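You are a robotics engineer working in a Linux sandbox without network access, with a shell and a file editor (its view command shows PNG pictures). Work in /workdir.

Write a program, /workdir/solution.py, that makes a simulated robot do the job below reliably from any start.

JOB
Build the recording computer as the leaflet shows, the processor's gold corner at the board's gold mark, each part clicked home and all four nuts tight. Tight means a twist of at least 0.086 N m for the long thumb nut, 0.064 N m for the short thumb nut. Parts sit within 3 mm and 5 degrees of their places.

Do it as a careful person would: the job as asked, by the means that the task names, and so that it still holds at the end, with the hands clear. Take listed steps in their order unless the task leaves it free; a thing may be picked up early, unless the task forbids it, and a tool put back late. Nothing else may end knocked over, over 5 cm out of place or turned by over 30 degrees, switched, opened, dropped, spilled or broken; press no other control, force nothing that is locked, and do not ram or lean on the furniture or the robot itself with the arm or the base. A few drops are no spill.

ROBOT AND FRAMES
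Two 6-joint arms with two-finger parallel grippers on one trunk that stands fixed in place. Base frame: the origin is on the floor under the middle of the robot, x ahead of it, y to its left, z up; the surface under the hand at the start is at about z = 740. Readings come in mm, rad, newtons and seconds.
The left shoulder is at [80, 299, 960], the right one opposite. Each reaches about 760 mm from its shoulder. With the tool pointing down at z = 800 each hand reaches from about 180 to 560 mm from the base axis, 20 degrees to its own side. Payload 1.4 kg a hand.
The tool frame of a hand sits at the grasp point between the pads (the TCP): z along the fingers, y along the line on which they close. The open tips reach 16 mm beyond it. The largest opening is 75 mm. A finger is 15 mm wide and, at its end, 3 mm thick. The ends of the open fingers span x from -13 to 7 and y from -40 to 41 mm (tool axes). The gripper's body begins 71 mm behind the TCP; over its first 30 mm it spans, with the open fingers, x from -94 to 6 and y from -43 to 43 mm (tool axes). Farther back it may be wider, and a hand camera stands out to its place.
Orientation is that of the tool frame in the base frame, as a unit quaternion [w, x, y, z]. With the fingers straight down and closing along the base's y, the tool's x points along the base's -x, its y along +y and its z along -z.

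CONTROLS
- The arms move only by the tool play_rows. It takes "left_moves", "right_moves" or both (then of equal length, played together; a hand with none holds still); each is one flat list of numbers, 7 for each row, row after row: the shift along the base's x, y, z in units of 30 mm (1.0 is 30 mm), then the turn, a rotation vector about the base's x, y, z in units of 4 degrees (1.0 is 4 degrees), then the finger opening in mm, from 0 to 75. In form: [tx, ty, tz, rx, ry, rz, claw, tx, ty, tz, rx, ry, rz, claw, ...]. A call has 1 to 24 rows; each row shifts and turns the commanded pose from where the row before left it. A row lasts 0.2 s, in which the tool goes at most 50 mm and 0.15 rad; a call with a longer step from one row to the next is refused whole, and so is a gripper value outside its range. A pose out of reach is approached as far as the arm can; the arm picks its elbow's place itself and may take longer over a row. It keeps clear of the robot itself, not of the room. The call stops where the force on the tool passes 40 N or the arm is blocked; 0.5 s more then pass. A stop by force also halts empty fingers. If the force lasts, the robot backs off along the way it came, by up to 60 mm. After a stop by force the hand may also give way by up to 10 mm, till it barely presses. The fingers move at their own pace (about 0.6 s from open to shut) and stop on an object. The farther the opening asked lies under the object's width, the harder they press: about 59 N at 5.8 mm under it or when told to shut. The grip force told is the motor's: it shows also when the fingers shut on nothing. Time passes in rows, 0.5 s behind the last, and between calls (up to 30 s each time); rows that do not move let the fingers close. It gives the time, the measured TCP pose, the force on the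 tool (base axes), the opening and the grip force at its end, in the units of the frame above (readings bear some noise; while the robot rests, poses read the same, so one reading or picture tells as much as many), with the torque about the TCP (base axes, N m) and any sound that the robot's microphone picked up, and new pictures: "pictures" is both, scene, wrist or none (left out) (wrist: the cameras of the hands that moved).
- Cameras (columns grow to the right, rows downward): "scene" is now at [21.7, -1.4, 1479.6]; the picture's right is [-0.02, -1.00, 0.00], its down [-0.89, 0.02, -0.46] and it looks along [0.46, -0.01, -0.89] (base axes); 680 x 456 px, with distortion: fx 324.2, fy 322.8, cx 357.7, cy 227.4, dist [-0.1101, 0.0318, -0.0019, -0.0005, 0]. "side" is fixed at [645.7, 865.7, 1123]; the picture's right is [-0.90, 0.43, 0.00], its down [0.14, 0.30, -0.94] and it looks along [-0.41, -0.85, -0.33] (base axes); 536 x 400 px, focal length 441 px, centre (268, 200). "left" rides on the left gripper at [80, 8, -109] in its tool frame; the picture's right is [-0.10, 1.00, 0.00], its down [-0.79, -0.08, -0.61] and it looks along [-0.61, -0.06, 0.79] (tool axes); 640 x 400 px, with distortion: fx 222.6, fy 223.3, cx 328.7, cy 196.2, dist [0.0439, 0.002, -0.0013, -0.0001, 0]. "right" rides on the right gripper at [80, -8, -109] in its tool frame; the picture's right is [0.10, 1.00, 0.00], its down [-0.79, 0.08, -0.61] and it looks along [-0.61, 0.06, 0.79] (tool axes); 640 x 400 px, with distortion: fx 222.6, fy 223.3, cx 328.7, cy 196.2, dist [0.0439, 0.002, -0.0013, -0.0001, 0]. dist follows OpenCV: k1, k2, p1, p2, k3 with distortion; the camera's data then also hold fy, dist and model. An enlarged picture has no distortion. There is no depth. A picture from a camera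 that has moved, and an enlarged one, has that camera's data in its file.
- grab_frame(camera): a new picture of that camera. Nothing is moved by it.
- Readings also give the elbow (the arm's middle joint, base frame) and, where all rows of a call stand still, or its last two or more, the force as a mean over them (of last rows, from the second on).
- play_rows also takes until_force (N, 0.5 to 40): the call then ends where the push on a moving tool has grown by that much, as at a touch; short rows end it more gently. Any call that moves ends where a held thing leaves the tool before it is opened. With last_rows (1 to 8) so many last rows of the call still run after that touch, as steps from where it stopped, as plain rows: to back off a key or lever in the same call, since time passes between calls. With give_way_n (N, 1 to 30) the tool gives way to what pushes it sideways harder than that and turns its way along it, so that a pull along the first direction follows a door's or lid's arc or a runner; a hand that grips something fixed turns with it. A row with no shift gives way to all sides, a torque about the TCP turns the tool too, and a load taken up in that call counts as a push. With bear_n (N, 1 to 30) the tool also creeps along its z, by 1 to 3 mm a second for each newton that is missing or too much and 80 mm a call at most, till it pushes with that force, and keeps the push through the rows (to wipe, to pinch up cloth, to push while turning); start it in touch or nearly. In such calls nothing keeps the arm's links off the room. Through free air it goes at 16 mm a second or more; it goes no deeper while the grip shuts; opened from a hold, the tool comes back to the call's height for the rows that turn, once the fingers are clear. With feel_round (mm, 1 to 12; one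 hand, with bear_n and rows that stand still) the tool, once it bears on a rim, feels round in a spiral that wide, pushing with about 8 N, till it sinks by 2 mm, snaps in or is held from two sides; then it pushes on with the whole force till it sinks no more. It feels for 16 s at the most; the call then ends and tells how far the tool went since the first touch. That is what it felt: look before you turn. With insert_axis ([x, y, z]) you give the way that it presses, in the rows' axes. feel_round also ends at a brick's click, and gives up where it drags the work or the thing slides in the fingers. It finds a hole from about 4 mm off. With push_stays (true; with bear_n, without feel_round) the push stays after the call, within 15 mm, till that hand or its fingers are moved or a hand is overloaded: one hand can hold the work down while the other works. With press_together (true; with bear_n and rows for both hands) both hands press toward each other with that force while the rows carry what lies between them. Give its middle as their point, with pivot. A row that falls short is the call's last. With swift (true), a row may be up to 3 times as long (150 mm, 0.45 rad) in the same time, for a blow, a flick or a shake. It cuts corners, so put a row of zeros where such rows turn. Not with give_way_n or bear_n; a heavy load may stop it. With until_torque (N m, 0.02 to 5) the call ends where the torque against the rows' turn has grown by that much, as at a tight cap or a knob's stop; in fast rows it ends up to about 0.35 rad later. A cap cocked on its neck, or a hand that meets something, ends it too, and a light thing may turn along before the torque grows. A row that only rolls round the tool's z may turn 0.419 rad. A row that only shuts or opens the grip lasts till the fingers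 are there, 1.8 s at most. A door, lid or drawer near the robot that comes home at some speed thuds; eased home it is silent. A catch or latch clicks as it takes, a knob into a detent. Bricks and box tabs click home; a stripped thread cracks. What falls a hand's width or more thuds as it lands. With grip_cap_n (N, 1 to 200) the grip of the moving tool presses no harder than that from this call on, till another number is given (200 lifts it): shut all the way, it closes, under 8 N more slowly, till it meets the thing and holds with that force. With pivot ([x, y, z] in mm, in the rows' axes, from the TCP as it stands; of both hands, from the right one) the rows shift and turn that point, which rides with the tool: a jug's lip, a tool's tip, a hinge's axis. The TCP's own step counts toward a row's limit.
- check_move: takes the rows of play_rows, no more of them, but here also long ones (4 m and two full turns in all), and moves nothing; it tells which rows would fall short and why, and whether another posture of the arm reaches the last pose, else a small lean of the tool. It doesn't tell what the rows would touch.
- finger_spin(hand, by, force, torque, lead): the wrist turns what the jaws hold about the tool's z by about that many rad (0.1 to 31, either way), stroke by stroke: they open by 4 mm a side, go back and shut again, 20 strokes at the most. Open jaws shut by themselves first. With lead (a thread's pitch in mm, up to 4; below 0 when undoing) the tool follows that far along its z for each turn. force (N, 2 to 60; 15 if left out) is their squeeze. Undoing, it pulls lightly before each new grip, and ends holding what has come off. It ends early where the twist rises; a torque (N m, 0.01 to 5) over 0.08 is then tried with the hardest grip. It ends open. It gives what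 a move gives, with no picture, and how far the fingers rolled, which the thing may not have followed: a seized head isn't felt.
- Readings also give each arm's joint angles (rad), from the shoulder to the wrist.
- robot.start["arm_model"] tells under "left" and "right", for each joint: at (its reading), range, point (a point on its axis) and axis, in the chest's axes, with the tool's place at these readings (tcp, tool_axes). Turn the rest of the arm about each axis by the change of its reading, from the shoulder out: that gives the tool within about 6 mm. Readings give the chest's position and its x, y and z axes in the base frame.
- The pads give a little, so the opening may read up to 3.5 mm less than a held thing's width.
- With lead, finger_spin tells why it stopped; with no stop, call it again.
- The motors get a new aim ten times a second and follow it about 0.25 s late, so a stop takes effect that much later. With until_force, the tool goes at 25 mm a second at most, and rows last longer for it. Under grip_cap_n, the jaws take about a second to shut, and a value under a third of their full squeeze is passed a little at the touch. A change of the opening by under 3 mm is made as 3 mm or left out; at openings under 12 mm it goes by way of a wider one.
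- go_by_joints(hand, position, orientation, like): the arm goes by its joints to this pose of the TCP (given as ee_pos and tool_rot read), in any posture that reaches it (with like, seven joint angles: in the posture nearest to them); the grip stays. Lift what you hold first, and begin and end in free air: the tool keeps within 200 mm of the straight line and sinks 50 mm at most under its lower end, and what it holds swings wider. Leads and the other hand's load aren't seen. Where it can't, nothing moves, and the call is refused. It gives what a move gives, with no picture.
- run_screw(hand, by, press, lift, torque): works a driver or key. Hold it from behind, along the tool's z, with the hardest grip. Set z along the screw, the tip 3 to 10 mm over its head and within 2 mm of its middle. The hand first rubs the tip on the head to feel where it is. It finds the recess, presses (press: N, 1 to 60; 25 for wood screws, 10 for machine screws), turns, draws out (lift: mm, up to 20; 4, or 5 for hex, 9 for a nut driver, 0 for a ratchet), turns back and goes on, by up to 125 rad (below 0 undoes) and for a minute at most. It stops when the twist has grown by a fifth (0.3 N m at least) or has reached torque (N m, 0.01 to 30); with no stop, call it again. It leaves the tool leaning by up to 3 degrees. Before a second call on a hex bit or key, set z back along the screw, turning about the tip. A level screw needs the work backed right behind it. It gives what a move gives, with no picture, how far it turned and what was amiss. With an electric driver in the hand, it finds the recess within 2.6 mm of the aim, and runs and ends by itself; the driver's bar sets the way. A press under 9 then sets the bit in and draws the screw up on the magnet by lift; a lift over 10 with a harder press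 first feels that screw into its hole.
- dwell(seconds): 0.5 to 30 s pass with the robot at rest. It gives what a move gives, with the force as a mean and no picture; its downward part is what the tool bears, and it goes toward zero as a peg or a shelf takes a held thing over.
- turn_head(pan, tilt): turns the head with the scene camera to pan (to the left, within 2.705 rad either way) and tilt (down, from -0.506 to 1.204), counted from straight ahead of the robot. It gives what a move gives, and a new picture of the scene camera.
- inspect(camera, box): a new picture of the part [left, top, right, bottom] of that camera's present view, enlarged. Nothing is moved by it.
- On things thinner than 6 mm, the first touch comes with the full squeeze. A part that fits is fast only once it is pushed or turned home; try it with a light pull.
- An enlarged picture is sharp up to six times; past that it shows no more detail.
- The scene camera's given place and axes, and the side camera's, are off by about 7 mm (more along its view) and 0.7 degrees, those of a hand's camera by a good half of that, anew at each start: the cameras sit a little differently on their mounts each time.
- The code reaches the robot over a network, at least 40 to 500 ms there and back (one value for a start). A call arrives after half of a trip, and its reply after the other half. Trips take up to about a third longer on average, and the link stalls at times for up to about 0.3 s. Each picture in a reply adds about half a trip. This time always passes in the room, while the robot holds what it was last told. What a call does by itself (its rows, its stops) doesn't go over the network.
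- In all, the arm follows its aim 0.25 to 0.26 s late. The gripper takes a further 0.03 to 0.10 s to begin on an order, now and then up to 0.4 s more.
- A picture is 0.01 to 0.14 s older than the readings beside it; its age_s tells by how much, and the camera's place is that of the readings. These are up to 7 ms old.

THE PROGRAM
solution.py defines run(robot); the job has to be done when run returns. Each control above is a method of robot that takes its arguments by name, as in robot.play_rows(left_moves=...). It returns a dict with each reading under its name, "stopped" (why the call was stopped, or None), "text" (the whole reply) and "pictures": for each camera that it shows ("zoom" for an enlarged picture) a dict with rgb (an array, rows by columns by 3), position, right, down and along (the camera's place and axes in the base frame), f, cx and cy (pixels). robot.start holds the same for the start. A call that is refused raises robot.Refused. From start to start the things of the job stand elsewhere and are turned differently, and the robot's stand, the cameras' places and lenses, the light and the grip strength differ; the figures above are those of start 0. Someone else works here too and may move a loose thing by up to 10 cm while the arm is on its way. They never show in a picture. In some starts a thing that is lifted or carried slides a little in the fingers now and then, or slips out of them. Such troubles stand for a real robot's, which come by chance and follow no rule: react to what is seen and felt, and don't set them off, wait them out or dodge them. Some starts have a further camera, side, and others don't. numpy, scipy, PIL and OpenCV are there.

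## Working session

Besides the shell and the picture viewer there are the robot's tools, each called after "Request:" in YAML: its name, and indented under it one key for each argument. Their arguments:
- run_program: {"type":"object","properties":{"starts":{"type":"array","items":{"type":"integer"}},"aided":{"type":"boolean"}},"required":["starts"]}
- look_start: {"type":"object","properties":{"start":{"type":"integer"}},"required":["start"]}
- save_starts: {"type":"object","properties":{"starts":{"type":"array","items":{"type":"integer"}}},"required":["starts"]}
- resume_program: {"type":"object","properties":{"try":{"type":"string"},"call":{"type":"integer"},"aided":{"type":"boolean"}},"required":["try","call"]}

Start 0 reads:
time: 0.0
left_ee_pos: [366.1, 279.7, 965.7]
left_tool_rot: [0.0, 0.001, 1.0, 0.0]
left_force: [-0.2, -0.4, -0.6]
left_wrist_torque: [-0.01, 0.0, -0.01]
left_grip_width: 75.0
left_gripper_force: 0.1
left_joint angles: [0.058, 0.302, 0.0, 1.532, 1.307, 1.571, 0.056]
left_elbow: [157.9, 294.0, 1212.2]
right_ee_pos: [283.1, -425.7, 963.9]
right_tool_rot: [-0.001, 0.001, 1.0, -0.004]
right_force: [1.0, -0.2, -0.8]
right_wrist_torque: [-0.04, 0.02, 0.02]
right_grip_width: 75.0
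right_gripper_force: 0.0
right_joint angles: [-0.436, 0.089, 0.0, 1.796, 1.255, 1.58, -0.435]
right_elbow: [99.0, -317.9, 1223.0]
chest position: [0.1, -0.0, 959.8]
chest axes: [[1.0, 0.0004, 0.0], [-0.0004, 1.0, 0.0], [0.0, 0.0, 1.0]]
head pan, tilt: [-0.021, 1.087]
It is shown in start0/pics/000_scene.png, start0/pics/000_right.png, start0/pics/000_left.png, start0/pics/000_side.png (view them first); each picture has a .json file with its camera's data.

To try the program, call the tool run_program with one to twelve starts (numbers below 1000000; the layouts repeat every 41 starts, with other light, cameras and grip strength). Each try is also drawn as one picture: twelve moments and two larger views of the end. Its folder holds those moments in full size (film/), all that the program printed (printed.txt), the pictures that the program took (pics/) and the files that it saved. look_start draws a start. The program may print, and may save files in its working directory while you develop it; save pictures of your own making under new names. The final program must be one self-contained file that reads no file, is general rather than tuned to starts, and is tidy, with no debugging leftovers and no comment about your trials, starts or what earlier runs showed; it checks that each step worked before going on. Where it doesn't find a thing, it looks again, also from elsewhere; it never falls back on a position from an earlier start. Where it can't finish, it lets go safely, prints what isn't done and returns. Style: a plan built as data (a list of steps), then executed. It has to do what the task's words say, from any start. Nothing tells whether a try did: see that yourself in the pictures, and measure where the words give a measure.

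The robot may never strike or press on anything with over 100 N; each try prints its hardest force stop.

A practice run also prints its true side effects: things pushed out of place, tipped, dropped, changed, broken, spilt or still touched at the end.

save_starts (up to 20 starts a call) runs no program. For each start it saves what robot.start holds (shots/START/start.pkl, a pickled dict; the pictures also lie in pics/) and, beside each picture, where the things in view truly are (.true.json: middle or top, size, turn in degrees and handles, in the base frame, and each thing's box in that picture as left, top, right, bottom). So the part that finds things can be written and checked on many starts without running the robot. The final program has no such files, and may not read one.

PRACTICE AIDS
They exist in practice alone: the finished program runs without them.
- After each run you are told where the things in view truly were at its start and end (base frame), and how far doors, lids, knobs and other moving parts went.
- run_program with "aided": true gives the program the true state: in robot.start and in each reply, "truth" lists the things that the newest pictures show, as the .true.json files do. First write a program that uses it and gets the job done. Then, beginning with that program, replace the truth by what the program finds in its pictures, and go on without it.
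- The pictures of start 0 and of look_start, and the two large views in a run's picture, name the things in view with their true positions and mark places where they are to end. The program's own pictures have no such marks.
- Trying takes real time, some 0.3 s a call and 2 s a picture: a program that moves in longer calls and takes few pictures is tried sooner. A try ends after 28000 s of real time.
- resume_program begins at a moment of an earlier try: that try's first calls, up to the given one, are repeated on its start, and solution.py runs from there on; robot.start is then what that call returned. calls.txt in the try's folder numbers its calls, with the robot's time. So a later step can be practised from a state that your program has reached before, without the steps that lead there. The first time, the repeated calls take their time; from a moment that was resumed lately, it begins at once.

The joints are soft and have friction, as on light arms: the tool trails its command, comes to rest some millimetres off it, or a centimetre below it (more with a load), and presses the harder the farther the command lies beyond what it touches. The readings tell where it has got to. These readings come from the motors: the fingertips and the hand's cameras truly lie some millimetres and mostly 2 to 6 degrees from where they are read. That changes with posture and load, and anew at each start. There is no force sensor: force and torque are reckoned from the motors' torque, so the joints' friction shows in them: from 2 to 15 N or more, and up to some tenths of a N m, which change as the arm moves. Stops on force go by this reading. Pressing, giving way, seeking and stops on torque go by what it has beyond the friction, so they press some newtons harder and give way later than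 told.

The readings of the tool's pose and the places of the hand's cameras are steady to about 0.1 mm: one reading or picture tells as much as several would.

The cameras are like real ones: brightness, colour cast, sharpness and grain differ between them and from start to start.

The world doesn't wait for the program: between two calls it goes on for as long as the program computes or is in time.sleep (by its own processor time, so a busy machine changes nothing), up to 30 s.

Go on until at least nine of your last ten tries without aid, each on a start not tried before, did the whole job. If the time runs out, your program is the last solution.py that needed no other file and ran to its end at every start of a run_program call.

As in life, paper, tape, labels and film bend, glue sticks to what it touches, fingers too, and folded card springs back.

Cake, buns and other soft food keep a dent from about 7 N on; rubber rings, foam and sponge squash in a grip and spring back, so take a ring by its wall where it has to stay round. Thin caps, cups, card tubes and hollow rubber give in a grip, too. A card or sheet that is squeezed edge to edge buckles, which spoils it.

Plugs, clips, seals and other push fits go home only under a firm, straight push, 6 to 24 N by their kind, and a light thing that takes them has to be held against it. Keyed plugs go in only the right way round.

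```bash
cd /workdir && ls -laR . | head -100 && cat start0/pics/*.json | head -200
```

```text
.:
total 16
drwxr-xr-x  4 agent agent 4096 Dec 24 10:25 .
drwxr-xr-x 22 root  root  4096 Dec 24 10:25 ..
drwxr-xr-x  2 agent agent 4096 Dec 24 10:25 pics
drwxr-xr-x  3 agent agent 4096 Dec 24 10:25 start0

./pics:
total 8
drwxr-xr-x 2 agent agent 4096 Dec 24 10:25 .
drwxr-xr-x 4 agent agent 4096 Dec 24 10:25 ..

./start0:
total 12
drwxr-xr-x 3 agent agent 4096 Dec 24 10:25 .
drwxr-xr-x 4 agent agent 4096 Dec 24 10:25 ..
drwxr-xr-x 2 agent agent 4096 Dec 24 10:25 pics

./start0/pics:
total 1524
drwxr-xr-x 2 agent agent   4096 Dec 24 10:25 .
drwxr-xr-x 3 agent agent   4096 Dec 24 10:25 ..
-rw-r--r-- 1 agent agent    275 Jan  1  1970 000_left.json
-rw-r--r-- 1 agent agent 408038 Jan  1  1970 000_left.png
-rw-r--r-- 1 agent agent    276 Jan  1  1970 000_right.json
-rw-r--r-- 1 agent agent 334895 Jan  1  1970 000_right.png
-rw-r--r-- 1 agent agent    273 Jan  1  1970 000_scene.json
-rw-r--r-- 1 agent agent 464076 Jan  1  1970 000_scene.png
-rw-r--r-- 1 agent agent    195 Jan  1  1970 000_side.json
-rw-r--r-- 1 agent agent 322292 Jan  1  1970 000_side.png
{"position": [286.1, 288.0, 1074.5], "right": [0.0995, 0.9951, 0.0014], "down": [0.7873, -0.0796, 0.6115], "along": [0.6086, -0.0597, -0.7913], "f": 222.6, "cx": 328.7, "cy": 196.2, "fy": 223.3, "dist": [0.0439, 0.002, -0.0013, -0.0001, 0], "model": "radial", "age_s": 0.016}{"position": [202.9, -432.5, 1073.4], "right": [-0.0963, 0.9953, -0.0069], "down": [0.7885, 0.0805, 0.6097], "along": [0.6074, 0.0532, -0.7926], "f": 222.6, "cx": 328.7, "cy": 196.2, "fy": 223.3, "dist": [0.0439, 0.002, -0.0013, -0.0001, 0], "model": "radial", "age_s": 0.037}{"position": [21.7, -1.4, 1479.6], "right": [-0.02, -0.9998, 0.0], "down": [-0.8855, 0.0177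, -0.4643], "along": [0.4642, -0.0093, -0.8857], "f": 324.2, "cx": 357.7, "cy": 227.4, "fy": 322.8, "dist": [-0.1101, 0.0318, -0.0019, -0.0005, 0], "model": "radial", "age_s": 0.035}{"position": [645.7, 865.7, 1123.0], "right": [-0.9022, 0.4314, 0.0], "down": [0.1426, 0.2983, -0.9437], "along": [-0.4071, -0.8514, -0.3307], "f": 440.9, "cx": 268.0, "cy": 200.0, "age_s": 0.07}
```

View /workdir/start0/pics/000_scene.png

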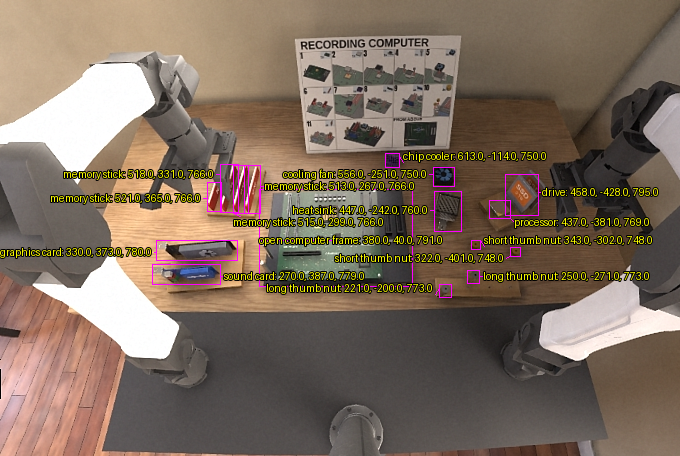

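View /workdir/start0/pics/000_right.png

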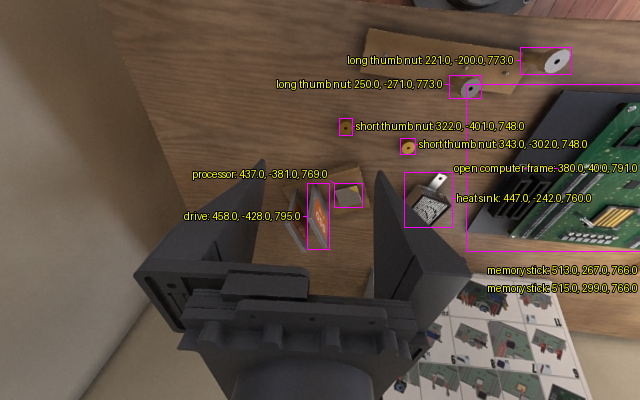

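View /workdir/start0/pics/000_left.png

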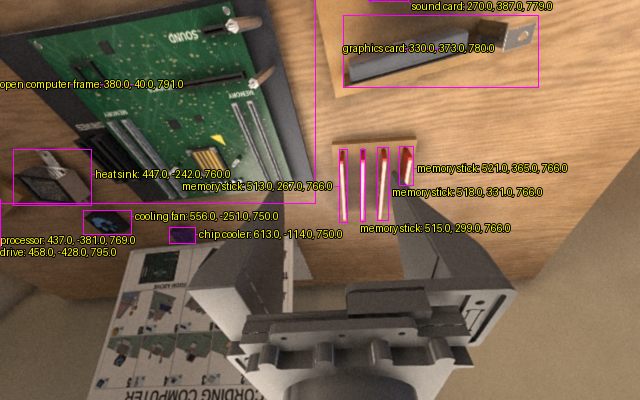

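View /workdir/start0/pics/000_side.png

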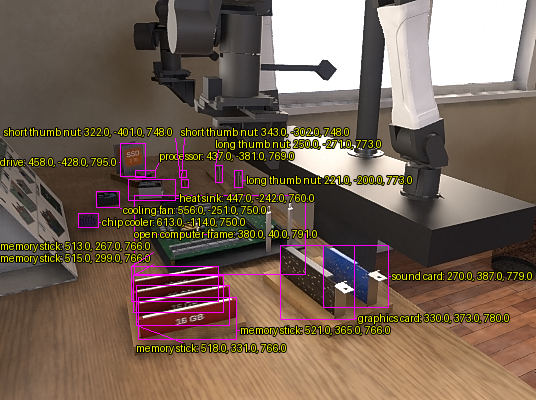

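Request:
save_starts:
  starts: [0,1,2,3,4,5,6,7,8,9,10,11,12,13,14,15,16,17,18,19]

```text
shots/0: start.pkl, pics/000_scene.true.json, pics/000_right.true.json, pics/000_left.true.json, pics/000_side.true.json
shots/1: start.pkl, pics/000_scene.true.json, pics/000_right.true.json, pics/000_left.true.json, pics/000_side.true.json
shots/2: start.pkl, pics/000_scene.true.json, pics/000_right.true.json, pics/000_left.true.json, pics/000_side.true.json
shots/3: start.pkl, pics/000_scene.true.json, pics/000_right.true.json, pics/000_left.true.json, pics/000_side.true.json
shots/4: start.pkl, pics/000_scene.true.json, pics/000_right.true.json, pics/000_left.true.json, pics/000_side.true.json
shots/5: start.pkl, pics/000_scene.true.json, pics/000_right.true.json, pics/000_left.true.json, pics/000_side.true.json
shots/6: start.pkl, pics/000_scene.true.json, pics/000_right.true.json, pics/000_left.true.json, pics/000_side.true.json
shots/7: start.pkl, pics/000_scene.true.json, pics/000_right.true.json, pics/000_left.true.json, pics/000_side.true.json
shots/8: start.pkl, pics/000_scene.true.json, pics/000_right.true.json, pics/000_left.true.json, pics/000_side.true.json
shots/9: start.pkl, pics/000_scene.true.json, pics/000_right.true.json, pics/000_left.true.json, pics/000_side.true.json
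shots/10: start.pkl, pics/000_scene.true.json, pics/000_right.true.json, pics/000_left.true.json, pics/000_side.true.json
shots/11: start.pkl, pics/000_scene.true.json, pics/000_right.true.json, pics/000_left.true.json, pics/000_side.true.json
shots/12: start.pkl, pics/000_scene.true.json, pics/000_right.true.json, pics/000_left.true.json, pics/000_side.true.json
shots/13: start.pkl, pics/000_scene.true.json, pics/000_right.true.json, pics/000_left.true.json, pics/000_side.true.json
shots/14: start.pkl, pics/000_scene.true.json, pics/000_right.true.json, pics/000_left.true.json, pics/000_side.true.json
shots/15: start.pkl, pics/000_scene.true.json, pics/000_right.true.json, pics/000_left.true.json, pics/000_side.true.json
shots/16: start.pkl, pics/000_scene.true.json, pics/000_right.true.json, pics/000_left.true.json, pics/000_side.true.json
shots/17: start.pkl, pics/000_scene.true.json, pics/000_right.true.json, pics/000_left.true.json, pics/000_side.true.json
shots/18: start.pkl, pics/000_scene.true.json, pics/000_right.true.json, pics/000_left.true.json, pics/000_side.true.json
shots/19: start.pkl, pics/000_scene.true.json, pics/000_right.true.json, pics/000_left.true.json, pics/000_side.true.json
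```

```bash
cd /workdir && cat > solution.py <<'EOF'
import numpy as np
from PIL import Image
def run(robot):
    s = robot.start
    for k,v in s.items():
        if k!='pictures': print(k, repr(v)[:3000])
    boxes = {'leaf':[285,25,475,160],'l1':[295,45,385,105],'l2':[375,45,465,105],'l3':[295,80,385,140],'l4':[375,80,465,140],'l5':[295,105,385,160],'l6':[375,105,465,160],
     'board':[250,180,420,295],'b1':[255,185,345,245],'b2':[330,185,420,245],'b3':[255,235,345,295],'b4':[330,235,420,295],'left':[140,150,280,300],'right':[410,150,560,305],'r1':[420,160,500,235],'r2':[470,160,550,235],'r3':[430,230,540,305]}
    for n,b in boxes.items():
        r = robot.inspect(camera='scene', box=b)
        p = r['pictures']['zoom']
        print(n, p['rgb'].shape, {k:v for k,v in p.items() if k!='rgb'})
        Image.fromarray(p['rgb']).save('z_%s.png'%n)
    print(r['text'])
EOF
nproc; free -g; python3 -c "import cv2, scipy, numpy, sys; print(cv2.__version__, scipy.__version__, numpy.__version__, sys.version)"; pip list 2>/dev/null
```

```text
2
               total        used        free      shared  buff/cache   available
Mem:               3           0           3           0           0           3
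Swap:              0           0           0
4.12.0 1.16.1 2.3.5 3.13.15 (main, Aug  5 2026, 12:25:43) [GCC 15.3.0]
```

Request:
run_program:
  starts: [0]

```text
start 0: the program ran to its end; ended at 8 s after 17 calls; force stops 0; side effects: none; picture: runs/002_start0/film.png
truly, at the start (base frame, mm): open computer frame middle [380.0, 40.0, 791.0], turned -89.0 degrees; processor middle [437.0, -381.0, 769.0], turned -66.0 degrees; heat sink middle [447.0, -242.0, 760.0], turned 163.0 degrees; long thumb nut middle [221.0, -200.0, 773.0], turned 39.0 degrees; long thumb nut middle [250.0, -271.0, 773.0], turned 56.0 degrees; cooling fan middle [556.0, -251.0, 750.0], turned -92.0 degrees; memory stick middle [521.0, 365.0, 766.0], turned -94.0 degrees; memory stick middle [518.0, 331.0, 766.0], turned -94.0 degrees; memory stick middle [515.0, 299.0, 766.0], turned -94.0 degrees; memory stick middle [513.0, 267.0, 766.0], turned -94.0 degrees; chip cooler middle [613.0, -114.0, 750.0], turned -8.0 degrees; graphics card middle [330.0, 373.0, 780.0], turned -85.0 degrees; sound card middle [270.0, 387.0, 779.0], turned -85.0 degrees; short thumb nut middle [343.0, -302.0, 748.0], turned -158.0 degrees; short thumb nut middle [322.0, -401.0, 748.0], turned -3.0 degrees; drive middle [458.0, -428.0, 795.0], turned -66.0 degrees
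truly, at the end (base frame, mm): open computer frame middle [380.0, 40.0, 791.0], turned -89.0 degrees; processor middle [437.0, -381.0, 769.0], turned -66.0 degrees; heat sink middle [447.0, -242.0, 760.0], turned 163.0 degrees; long thumb nut middle [221.0, -200.0, 773.0], turned 39.0 degrees; long thumb nut middle [250.0, -271.0, 773.0], turned 56.0 degrees; cooling fan middle [556.0, -251.0, 750.0], turned -92.0 degrees; memory stick middle [521.0, 365.0, 766.0], turned -94.0 degrees; memory stick middle [518.0, 331.0, 766.0], turned -94.0 degrees; memory stick middle [515.0, 299.0, 766.0], turned -94.0 degrees; memory stick middle [513.0, 267.0, 766.0], turned -94.0 degrees; chip cooler middle [613.0, -114.0, 750.0], turned -8.0 degrees; graphics card middle [330.0, 373.0, 780.0], turned -85.0 degrees; sound card middle [270.0, 387.0, 779.0], turned -85.0 degrees; short thumb nut middle [343.0, -302.0, 748.0], turned -158.0 degrees; short thumb nut middle [322.0, -401.0, 748.0], turned -3.0 degrees; drive middle [458.0, -428.0, 795.0], turned -66.0 degrees
.9, 'cx': 430.4, 'cy': 186.9, 'age_s': 0.036}
b1 (455, 680, 3) {'position': array([ 2.1700e+01, -1.4000e+00,  1.4796e+03]), 'right': array([-0.0204, -0.9998,  0.    ]), 'down': array([-0.8855,  0.0181, -0.4643]), 'along': array([ 0.4642, -0.0095, -0.8857]), 'f': 2415.1, 'cx': 774.4, 'cy': 321.1, 'age_s': 0.024}
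b2 (455, 680, 3) {'position': array([ 2.1700e+01, -1.4000e+00,  1.4796e+03]), 'right': array([-0.0204, -0.9998,  0.    ]), 'down': array([-0.8855,  0.0181, -0.4643]), 'along': array([ 0.4642, -0.0095, -0.8857]), 'f': 2436.5, 'cx': 208.9, 'cy': 321.5, 'age_s': 0.023}
b3 (455, 680, 3) {'position': array([ 2.1700e+01, -1.4000e+00,  1.4796e+03]), 'right': array([-0.0204, -0.9998,  0.    ]), 'down': array([-0.8855,  0.0181, -0.4643]), 'along': array([ 0.4642, -0.0095, -0.8857]), 'f': 2403.2, 'cx': 773.6, 'cy': -56.8, 'age_s': 0.045}
b4 (455, 680, 3) {'position': array([ 2.1700e+01, -1.4000e+00,  1.4796e+03]), 'right': array([-0.0204, -0.9998,  0.    ]), 'down': array([-0.8855,  0.0181, -0.4643]), 'along': array([ 0.4642, -0.0095, -0.8857]), 'f': 2421.5, 'cx': 209.0, 'cy': -57.2, 'age_s': 0.023}
left (455, 680, 3) {'position': array([ 2.1700e+01, -1.4000e+00,  1.4796e+03]), 'right': array([-0.0204, -0.9998,  0.    ]), 'down': array([-0.8855,  0.0181, -0.4643]), 'along': array([ 0.4642, -0.0095, -0.8857]), 'f': 929.9, 'cx': 781.1, 'cy': 233.7, 'age_s': 0.015}
right (455, 680, 3) {'position': array([ 2.1700e+01, -1.4000e+00,  1.4796e+03]), 'right': array([-0.0204, -0.9998,  0.    ]), 'down': array([-0.8855,  0.0181, -0.4643]), 'along': array([ 0.4642, -0.0095, -0.8857]), 'f': 903.4, 'cx': -29.6, 'cy': 226.2, 'age_s': 0.017}
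r1 (455, 680, 3) {'position': array([ 2.1700e+01, -1.4000e+00,  1.4796e+03]), 'right': array([-0.0204, -0.9998,  0.    ]), 'down': array([-0.8855,  0.0181, -0.4643]), 'along': array([ 0.4642, -0.0095, -0.8857]), 'f': 1912.7, 'cx': -275.4, 'cy': 408.6, 'age_s': 0.019}
r2 (455, 680, 3) {'position': array([ 2.1700e+01, -1.4000e+00,  1.4796e+03]), 'right': array([-0.0204, -0.9998,  0.    ]), 'down': array([-0.8855,  0.0181, -0.4643]), 'along': array([ 0.4642, -0.0095, -0.8857]), 'f': 1880.8, 'cx': -572.4, 'cy': 407.7, 'age_s': 0.018}
r3 (455, 680, 3) {'position': array([ 2.1700e+01, -1.4000e+00,  1.4796e+03]), 'right': array([-0.0204, -0.9998,  0.    ]), 'down': array([-0.8855,  0.0181, -0.4643]), 'along': array([ 0.4642, -0.0095, -0.8857]), 'f': 1872.0, 'cx': -419.2, 'cy': -15.7, 'age_s': 0.03}
5.77 times; it has an f, cx and cy of its own
```

```bash
cd /workdir && ls shots/0/pics && python3 -c "
import json
for n in ['scene']:
    d=json.load(open('shots/0/pics/000_%s.true.json'%n))
    print(type(d))
    for t in (d if isinstance(d,list) else d.items()): print(t)
"
```

```text
000_left.json
000_left.png
000_left.true.json
000_right.json
000_right.png
000_right.true.json
000_scene.json
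000_scene.png
000_scene.true.json
000_side.json
000_side.png
000_side.true.json
<class 'dict'>
('time_s', 0.0)
('things', [{'name': 'open computer frame', 'centre': [380.0, 40.0, 791.0], 'size': [348.0, 260.0, 102.0], 'yaw': -89.0, 'tilt': 0, 'foot_top_z': [740.0, 842.0], 'box': [259, 189, 412, 286]}, {'name': 'processor', 'centre': [437.0, -381.0, 769.0], 'size': [40.0, 40.0, 6.0], 'yaw': -66.0, 'tilt': 0, 'foot_top_z': [766.0, 772.0], 'box': [489, 200, 510, 218]}, {'name': 'heat sink', 'centre': [447.0, -242.0, 760.0], 'size': [120.0, 56.0, 41.0], 'yaw': 163.0, 'tilt': 0, 'foot_top_z': [740.0, 781.0], 'box': [434, 191, 461, 231]}, {'name': 'long thumb nut', 'centre': [221.0, -200.0, 773.0], 'size': [20.0, 20.0, 46.0], 'yaw': 39.0, 'tilt': 0, 'foot_top_z': [750.0, 796.0], 'box': [439, 284, 451, 297]}, {'name': 'long thumb nut', 'centre': [250.0, -271.0, 773.0], 'size': [20.0, 20.0, 46.0], 'yaw': 56.0, 'tilt': 0, 'foot_top_z': [750.0, 796.0], 'box': [467, 270, 479, 283]}, {'name': 'cooling fan', 'centre': [556.0, -251.0, 750.0], 'size': [50.0, 50.0, 20.0], 'yaw': -92.0, 'tilt': 0, 'foot_top_z': [740.0, 760.0], 'box': [433, 167, 454, 186]}, {'name': 'memory stick', 'centre': [521.0, 365.0, 766.0], 'size': [7.0, 133.0, 39.0], 'yaw': -94.0, 'tilt': 3, 'foot_top_z': [746.0, 785.0], 'box': [207, 182, 221, 211]}, {'name': 'memory stick', 'centre': [518.0, 331.0, 766.0], 'size': [7.0, 133.0, 39.0], 'yaw': -94.0, 'tilt': 3, 'foot_top_z': [746.0, 785.0], 'box': [220, 164, 238, 212]}, {'name': 'memory stick', 'centre': [515.0, 299.0, 766.0], 'size': [7.0, 133.0, 39.0], 'yaw': -94.0, 'tilt': 3, 'foot_top_z': [746.0, 785.0], 'box': [233, 165, 248, 213]}, {'name': 'memory stick', 'centre': [513.0, 267.0, 766.0], 'size': [7.0, 133.0, 39.0], 'yaw': -94.0, 'tilt': 3, 'foot_top_z': [746.0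, 785.0], 'box': [244, 165, 260, 213]}, {'name': 'chip cooler', 'centre': [613.0, -114.0, 750.0], 'size': [36.0, 36.0, 21.0], 'yaw': -8.0, 'tilt': 0, 'foot_top_z': [740.0, 761.0], 'box': [385, 153, 399, 167]}, {'name': 'graphics card', 'centre': [330.0, 373.0, 780.0], 'size': [173.0, 25.0, 63.0], 'yaw': -85.0, 'tilt': 1, 'foot_top_z': [748.0, 811.0], 'box': [156, 240, 237, 260]}, {'name': 'sound card', 'centre': [270.0, 387.0, 779.0], 'size': [135.0, 22.0, 63.0], 'yaw': -85.0, 'tilt': 0, 'foot_top_z': [748.0, 811.0], 'box': [152, 264, 220, 284]}, {'name': 'short thumb nut', 'centre': [343.0, -302.0, 748.0], 'size': [20.0, 20.0, 17.0], 'yaw': -158.0, 'tilt': 0, 'foot_top_z': [740.0, 757.0], 'box': [471, 240, 480, 249]}, {'name': 'short thumb nut', 'centre': [322.0, -401.0, 748.0], 'size': [20.0, 20.0, 17.0], 'yaw': -3.0, 'tilt': 0, 'foot_top_z': [740.0, 757.0], 'box': [510, 247, 520, 256]}, {'name': 'drive', 'centre': [458.0, -428.0, 795.0], 'size': [7.0, 70.0, 100.0], 'yaw': -66.0, 'tilt': 0, 'foot_top_z': [745.0, 845.0], 'box': [505, 174, 538, 215]}])
```

```bash
cd /workdir && ls -R runs | head -80; cut -c1-3000 runs/002_start0/printed.txt | head -40; cat runs/002_start0/calls.txt | head
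```

```text
runs:
002_start0

runs/002_start0:
calls.txt
film
film.png
pics
printed.txt
solution.py
z_b1.png
z_b2.png
z_b3.png
z_b4.png
z_board.png
z_l1.png
z_l2.png
z_l3.png
z_l4.png
z_l5.png
z_l6.png
z_leaf.png
z_left.png
z_r1.png
z_r2.png
z_r3.png
z_right.png

runs/002_start0/film:
00_0s.png
01_0s.png
02_0s.png
03_5s.png
04_5s.png
05_5s.png
06_5s.png
07_5s.png
08_5s.png
09_8s.png
10_8s.png
11_8s.png

runs/002_start0/pics:
000_left.json
000_left.png
000_right.json
000_right.png
000_scene.json
000_scene.png
000_side.json
000_side.png
001_zoom.json
001_zoom.png
002_zoom.json
002_zoom.png
003_zoom.json
003_zoom.png
004_zoom.json
004_zoom.png
005_zoom.json
005_zoom.png
006_zoom.json
006_zoom.png
007_zoom.json
007_zoom.png
008_zoom.json
008_zoom.png
009_zoom.json
009_zoom.png
010_zoom.json
010_zoom.png
011_zoom.json
011_zoom.png
012_zoom.json
012_zoom.png
014_zoom.json
014_zoom.png
015_zoom.json
015_zoom.png
016_zoom.json
stopped None
text 'time: 0.0\nleft_ee_pos: [366.1, 279.7, 965.7]\nleft_tool_rot: [0.0, 0.001, 1.0, 0.0]\nleft_force: [-0.2, -0.4, -0.6]\nleft_wrist_torque: [-0.01, 0.0, -0.01]\nleft_grip_width: 75.0\nleft_gripper_force: 0.1\nleft_joint angles: [0.058, 0.302, 0.0, 1.532, 1.307, 1.571, 0.056]\nleft_elbow: [157.9, 294.0, 1212.2]\nright_ee_pos: [283.1, -425.7, 963.9]\nright_tool_rot: [-0.001, 0.001, 1.0, -0.004]\nright_force: [1.0, -0.2, -0.8]\nright_wrist_torque: [-0.04, 0.02, 0.02]\nright_grip_width: 75.0\nright_gripper_force: 0.0\nright_joint angles: [-0.436, 0.089, 0.0, 1.796, 1.255, 1.58, -0.435]\nright_elbow: [99.0, -317.9, 1223.0]\nchest position: [0.1, -0.0, 959.8]\nchest axes: [[1.0, 0.0004, 0.0], [-0.0004, 1.0, 0.0], [0.0, 0.0, 1.0]]\nhead pan, tilt: [-0.021, 1.087]'
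time 0.0
left_ee_pos [366.1, 279.7, 965.7]
left_tool_rot [0.0, 0.001, 1.0, 0.0]
left_force [-0.2, -0.4, -0.6]
left_wrist_torque [-0.01, 0.0, -0.01]
left_grip_width 75.0
left_gripper_force 0.1
left_joint angles [0.058, 0.302, 0.0, 1.532, 1.307, 1.571, 0.056]
left_elbow [157.9, 294.0, 1212.2]
right_ee_pos [283.1, -425.7, 963.9]
right_tool_rot [-0.001, 0.001, 1.0, -0.004]
right_force [1.0, -0.2, -0.8]
right_wrist_torque [-0.04, 0.02, 0.02]
right_grip_width 75.0
right_gripper_force 0.0
right_joint angles [-0.436, 0.089, 0.0, 1.796, 1.255, 1.58, -0.435]
right_elbow [99.0, -317.9, 1223.0]
chest position [0.1, -0.0, 959.8]
chest axes [[1.0, 0.0004, 0.0], [-0.0004, 1.0, 0.0], [0.0, 0.0, 1.0]]
head pan, tilt [-0.021, 1.087]
arm_model {'left': {'at': [0.05829, 0.30212, 0.0, 1.53292, 1.30638, 1.57097, 0.05603], 'range': [[-2.58309, 3.01942], [-1.53589, 2.05949], [0.0, 0.0], [0.03491, 3.05433], [-1.53589, 1.53589], [0.03491, 3.10669], [-2.05949, 2.05949]], 'point': [[60.0, 300.0, -40.9], [80.0, 298.8, 0.0], [80.0, 298.8, 0.0], [158.4, 294.2, 252.0], [410.1, 279.5, 246.0], [449.6, 277.3, 172.0], [410.1, 279.6, 136.7]], 'axis': [[0.0, 0.0, -1.0], [0.0582, 0.9983, 0.0], [0.0, 0.0, 0.0], [0.0582, 0.9983, 0.0], [0.0582, 0.9983, 0.0], [0.9983, -0.0582, 0.0001], [-0.0001, -0.0002, 1.0]], 'slides': [False, False, False, False, False, False, False], 'tcp': [366.2, 279.7, 5.7], 'tool_axes': [[-1.0, 0.0022, -0.0001], [0.0022, 1.0, 0.0002], [0.0001, 0.0002, -1.0]]}, 'right': {'at': [-0.43563, 0.08884, 0.0, 1.79664, 1.25402, 1.57935, -0.43424], 'range': [[-2.58309, 3.01942], [-1.53589, 2.05949], [0.0, 0.0], [0.03491, 3.05433], [-1.53589, 1.53589], [0.03491, 3.10669], [-2.05949, 2.05949]], 'point': [[60.0, -300.0, -40.9], [78.1, -308.4, 0.0], [78.1, -308.4, 0.0], [99.4, -318.3, 263.0], [327.4, -424.5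, 244.2], [363.3, -441.2, 170.3], [327.5, -424.8, 134.9]], 'axis': [[0.0, 0.0, 1.0], [0.4221, 0.9066, 0.0], [0.0, 0.0, 0.0], [0.4221, 0.9066, 0.0], [0.4221, 0.9066, 0.0], [-0.9066, 0.4221, -0.0021], [-0.0017, -0.0086, -1.0]], 'slides': [False, False, False, False, False, False, False], 'tcp': [283.2, -425.9, 4.0], 'tool_axes': [[-1.0, 0.0014, 0.0017], [0.0014, 1.0, -0.0086], [-0.0017, -0.0086, -1.0]]}}
leaf (455, 680, 3) {'position': array([ 2.1700e+01, -1.4000e+00,  1.4796e+03]), 'right': array([-0.0205, -0.9998,  0.    ]), 'down': array([-0.8855,  0.0181, -0.4643]), 'along': array([ 0.4642, -0.0095, -0.8857]), 'f': 1012.6, 'cx': 265.2, 'cy': 667.7, 'age_s': 0.018}
l1 (455, 680, 3) {'position': array([ 2.1700e+01, -1.4000e+00,  1.4796e+03]), 'right': array([-0.0204, -0.9998,  0.    ]), 'down': array([-0.8855,  0.0181, -0.4643]), 'along': array([ 0.4642, -0.0095, -0.8857]), 'f': 2275.4, 'cx': 468.5, 'cy': 1330.3, 'age_s': 0.044}
l2 (455, 680, 3) {'position': array([ 2.1700e+01, -1.4000e+00,  1.4796e+03]), 'right': array([-0.0204, -0.9998,  0.    ]), 'down': array([-0.8855,  0.0181, -0.4643]), 'along': array([ 0.4642, -0.0095, -0.8857]), 'f': 2224.3, 'cx': -105.3, 'cy': 1310.7, 'age_s': 0.022}
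l3 (455, 680, 3) {'position': array([ 2.1700e+01, -1.4000e+00,  1.4796e+03]), 'right': array([-0.0204, -0.9998,  0.    ]), 'down': array([-0.8855,  0.0181, -0.4643]), 'along': array([ 0.4642, -0.0095, -0.8857]), 'f': 2339.3, 'cx': 470.8, 'cy': 1093.2, 'age_s': 0.044}
l4 (455, 680, 3) {'position': array([ 2.1700e+01, -1.4000e+00,  1.4796e+03]), 'right': array([-0.0204, -0.9998,  0.    ]), 'down': array([-0.8855,  0.0181, -0.4643]), 'along': array([ 0.4642, -0.0095, -0.8857]), 'f': 2295.2, 'cx': -114.6, 'cy': 1081.2, 'age_s': 0.046}
l5 (455, 680, 3) {'position': array([ 2.1700e+01, -1.4000e+00,  1.4796e+03]), 'right': array([-0.0204, -0.9998,  0.    ]), 'down': array([-0.8855,  0.0181, -0.4643]), 'along': array([ 0.4642, -0.0095, -0.8857]), 'f': 2407.7, 'cx': 473.6, 'cy': 944.4, 'age_s': 0.025}
l6 (455, 680, 3) {'position': array([ 2.1700e+01, -1.4000e+00,  1.4796e+03]), 'right': array([-0.0204, -0.9998,  0.    ]), 'down': array([-0.8855,  0.0181, -0.4643]), 'along': array([ 0.4642, -0.0095, -0.8857]), 'f': 2373.9, 'cx': -127.1, 'cy': 938.0, 'age_s': 0.047}
board (455, 680, 3) {'position': array([ 2.1700e+01, -1.4000e+00,  1.4796e+03]), 'right': array([-0.0204, -0.9998,  0.    ]), 'down': array([-0.8855,  0.0181, -0.4643]), 'along': array([ 0.4642, -0.0095, -0.8857]), 'f': 1257.9, 'cx': 430.4, 'cy': 186.9, 'age_s': 0.036}
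b1 (455, 680, 3) {'position': array([ 2.1700e+01, -1.4000e+00,  1.4796e+03]), 'right': array([-0.0204, -0.9998,  0.    ]), 'down': array([-0.8855,  0.0181, -0.4643]), 'along': array([ 0.4642, -0.0095, -0.8857]), 'f': 2415.1, 'cx': 774.4, 'cy': 321.1, 'age_s': 0.024}
b2 (455, 680, 3) {'position': array([ 2.1700e+01, -1.4000e+00,  1.4796e+03]), 'right': array([-0.0204, -0.9998,  0.    ]), 'down': array([-0.8855,  0.0181, -0.4643]), 'along': array([ 0.4642, -0.0095, -0.8857]), 'f': 2436.5, 'cx': 208.9, 'cy': 321.5, 'age_s': 0.023}
b3 (455, 680, 3) {'position': array([ 2.1700e+01, -1.4000e+00,  1.4796e+03]), 'right': array([-0.0204, -0.9998,  0.    ]), 'down': array([-0.8855,  0.0181, -0.4643]), 'along': array([ 0.4642, -0.0095, -0.8857]), 'f': 2403.2, 'cx': 773.6, 'cy': -56.8, 'age_s': 0.045}
b4 (455, 680, 3) {'position': array([ 2.1700e+01, -1.4000e+00,  1.4796e+03]), 'right': array([-0.0204, -0.9998,  0.    ]), 'down': array([-0.8855,  0.0181, -0.4643]), 'along': array([ 0.4642, -0.0095, -0.8857]), 'f': 2421.5, 'cx': 209.0, 'cy': -57.2, 'age_s': 0.023}
left (455, 680, 3) {'position': array([ 2.1700e+01, -1.4000e+00,  1.4796e+03]), 'right': array([-0.0204, -0.9998,  0.    ]), 'down': array([-0.8855,  0.0181, -0.4643]), 'along': array([ 0.4642, -0.0095, -0.8857]), 'f': 929.9, 'cx': 781.1, 'cy': 233.7, 'age_s': 0.015}
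right (455, 680, 3) {'position': array([ 2.1700e+01, -1.4000e+00,  1.4796e+03]), 'right': array([-0.0204, -0.9998,  0.    ]), 'down': array([-0.8855,  0.0181, -0.4643]), 'along': array([ 0.4642, -0.0095, -0.8857]), 'f': 903.4, 'cx': -29.6, 'cy': 226.2, 'age_s': 0.017}
r1 (455, 680, 3) {'position': array([ 2.1700e+01, -1.4000e+00,  1.4796e+03]), 'right': array([-0.0204, -0.9998,  0.    ]), 'down': array([-0.8855,  0.0181, -0.4643]), 'along': array([ 0.4642, -0.0095, -0.8857]), 'f': 1912.7, 'cx': -275.4, 'cy': 408.6, 'age_s': 0.019}
r2 (455, 680, 3) {'position': array([ 2.1700e+01, -1.4000e+00,  1.4796e+03]), 'right': array([-0.0204, -0.9998,  0.    ]), 'down': array([-0.8855,  0.0181, -0.4643]), 'along': array([ 0.4642, -0.0095, -0.8857]), 'f': 1880.8, 'cx': -572.4, 'cy': 407.7, 'age_s': 0.018}
r3 (455, 680, 3) {'position': array([ 2.1700e+01, -1.4000e+00,  1.4796e+03]), 'right': array([-0.0204, -0.9998,  0.    ]), 'down': array([-0.8855,  0.0181, -0.4643]), 'along': array([ 0.4642, -0.0095, -0.8857]), 'f': 1872.0, 'cx': -419.2, 'cy': -15.7, 'age_s': 0.03}
1 0.1 s inspect
2 0.6 s inspect
3 1.1 s inspect
4 1.6 s inspect
5 2.0 s inspect
6 2.5 s inspect
7 3.0 s inspect
8 3.5 s inspect
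9 4.0 s inspect
10 4.5 s inspect
```

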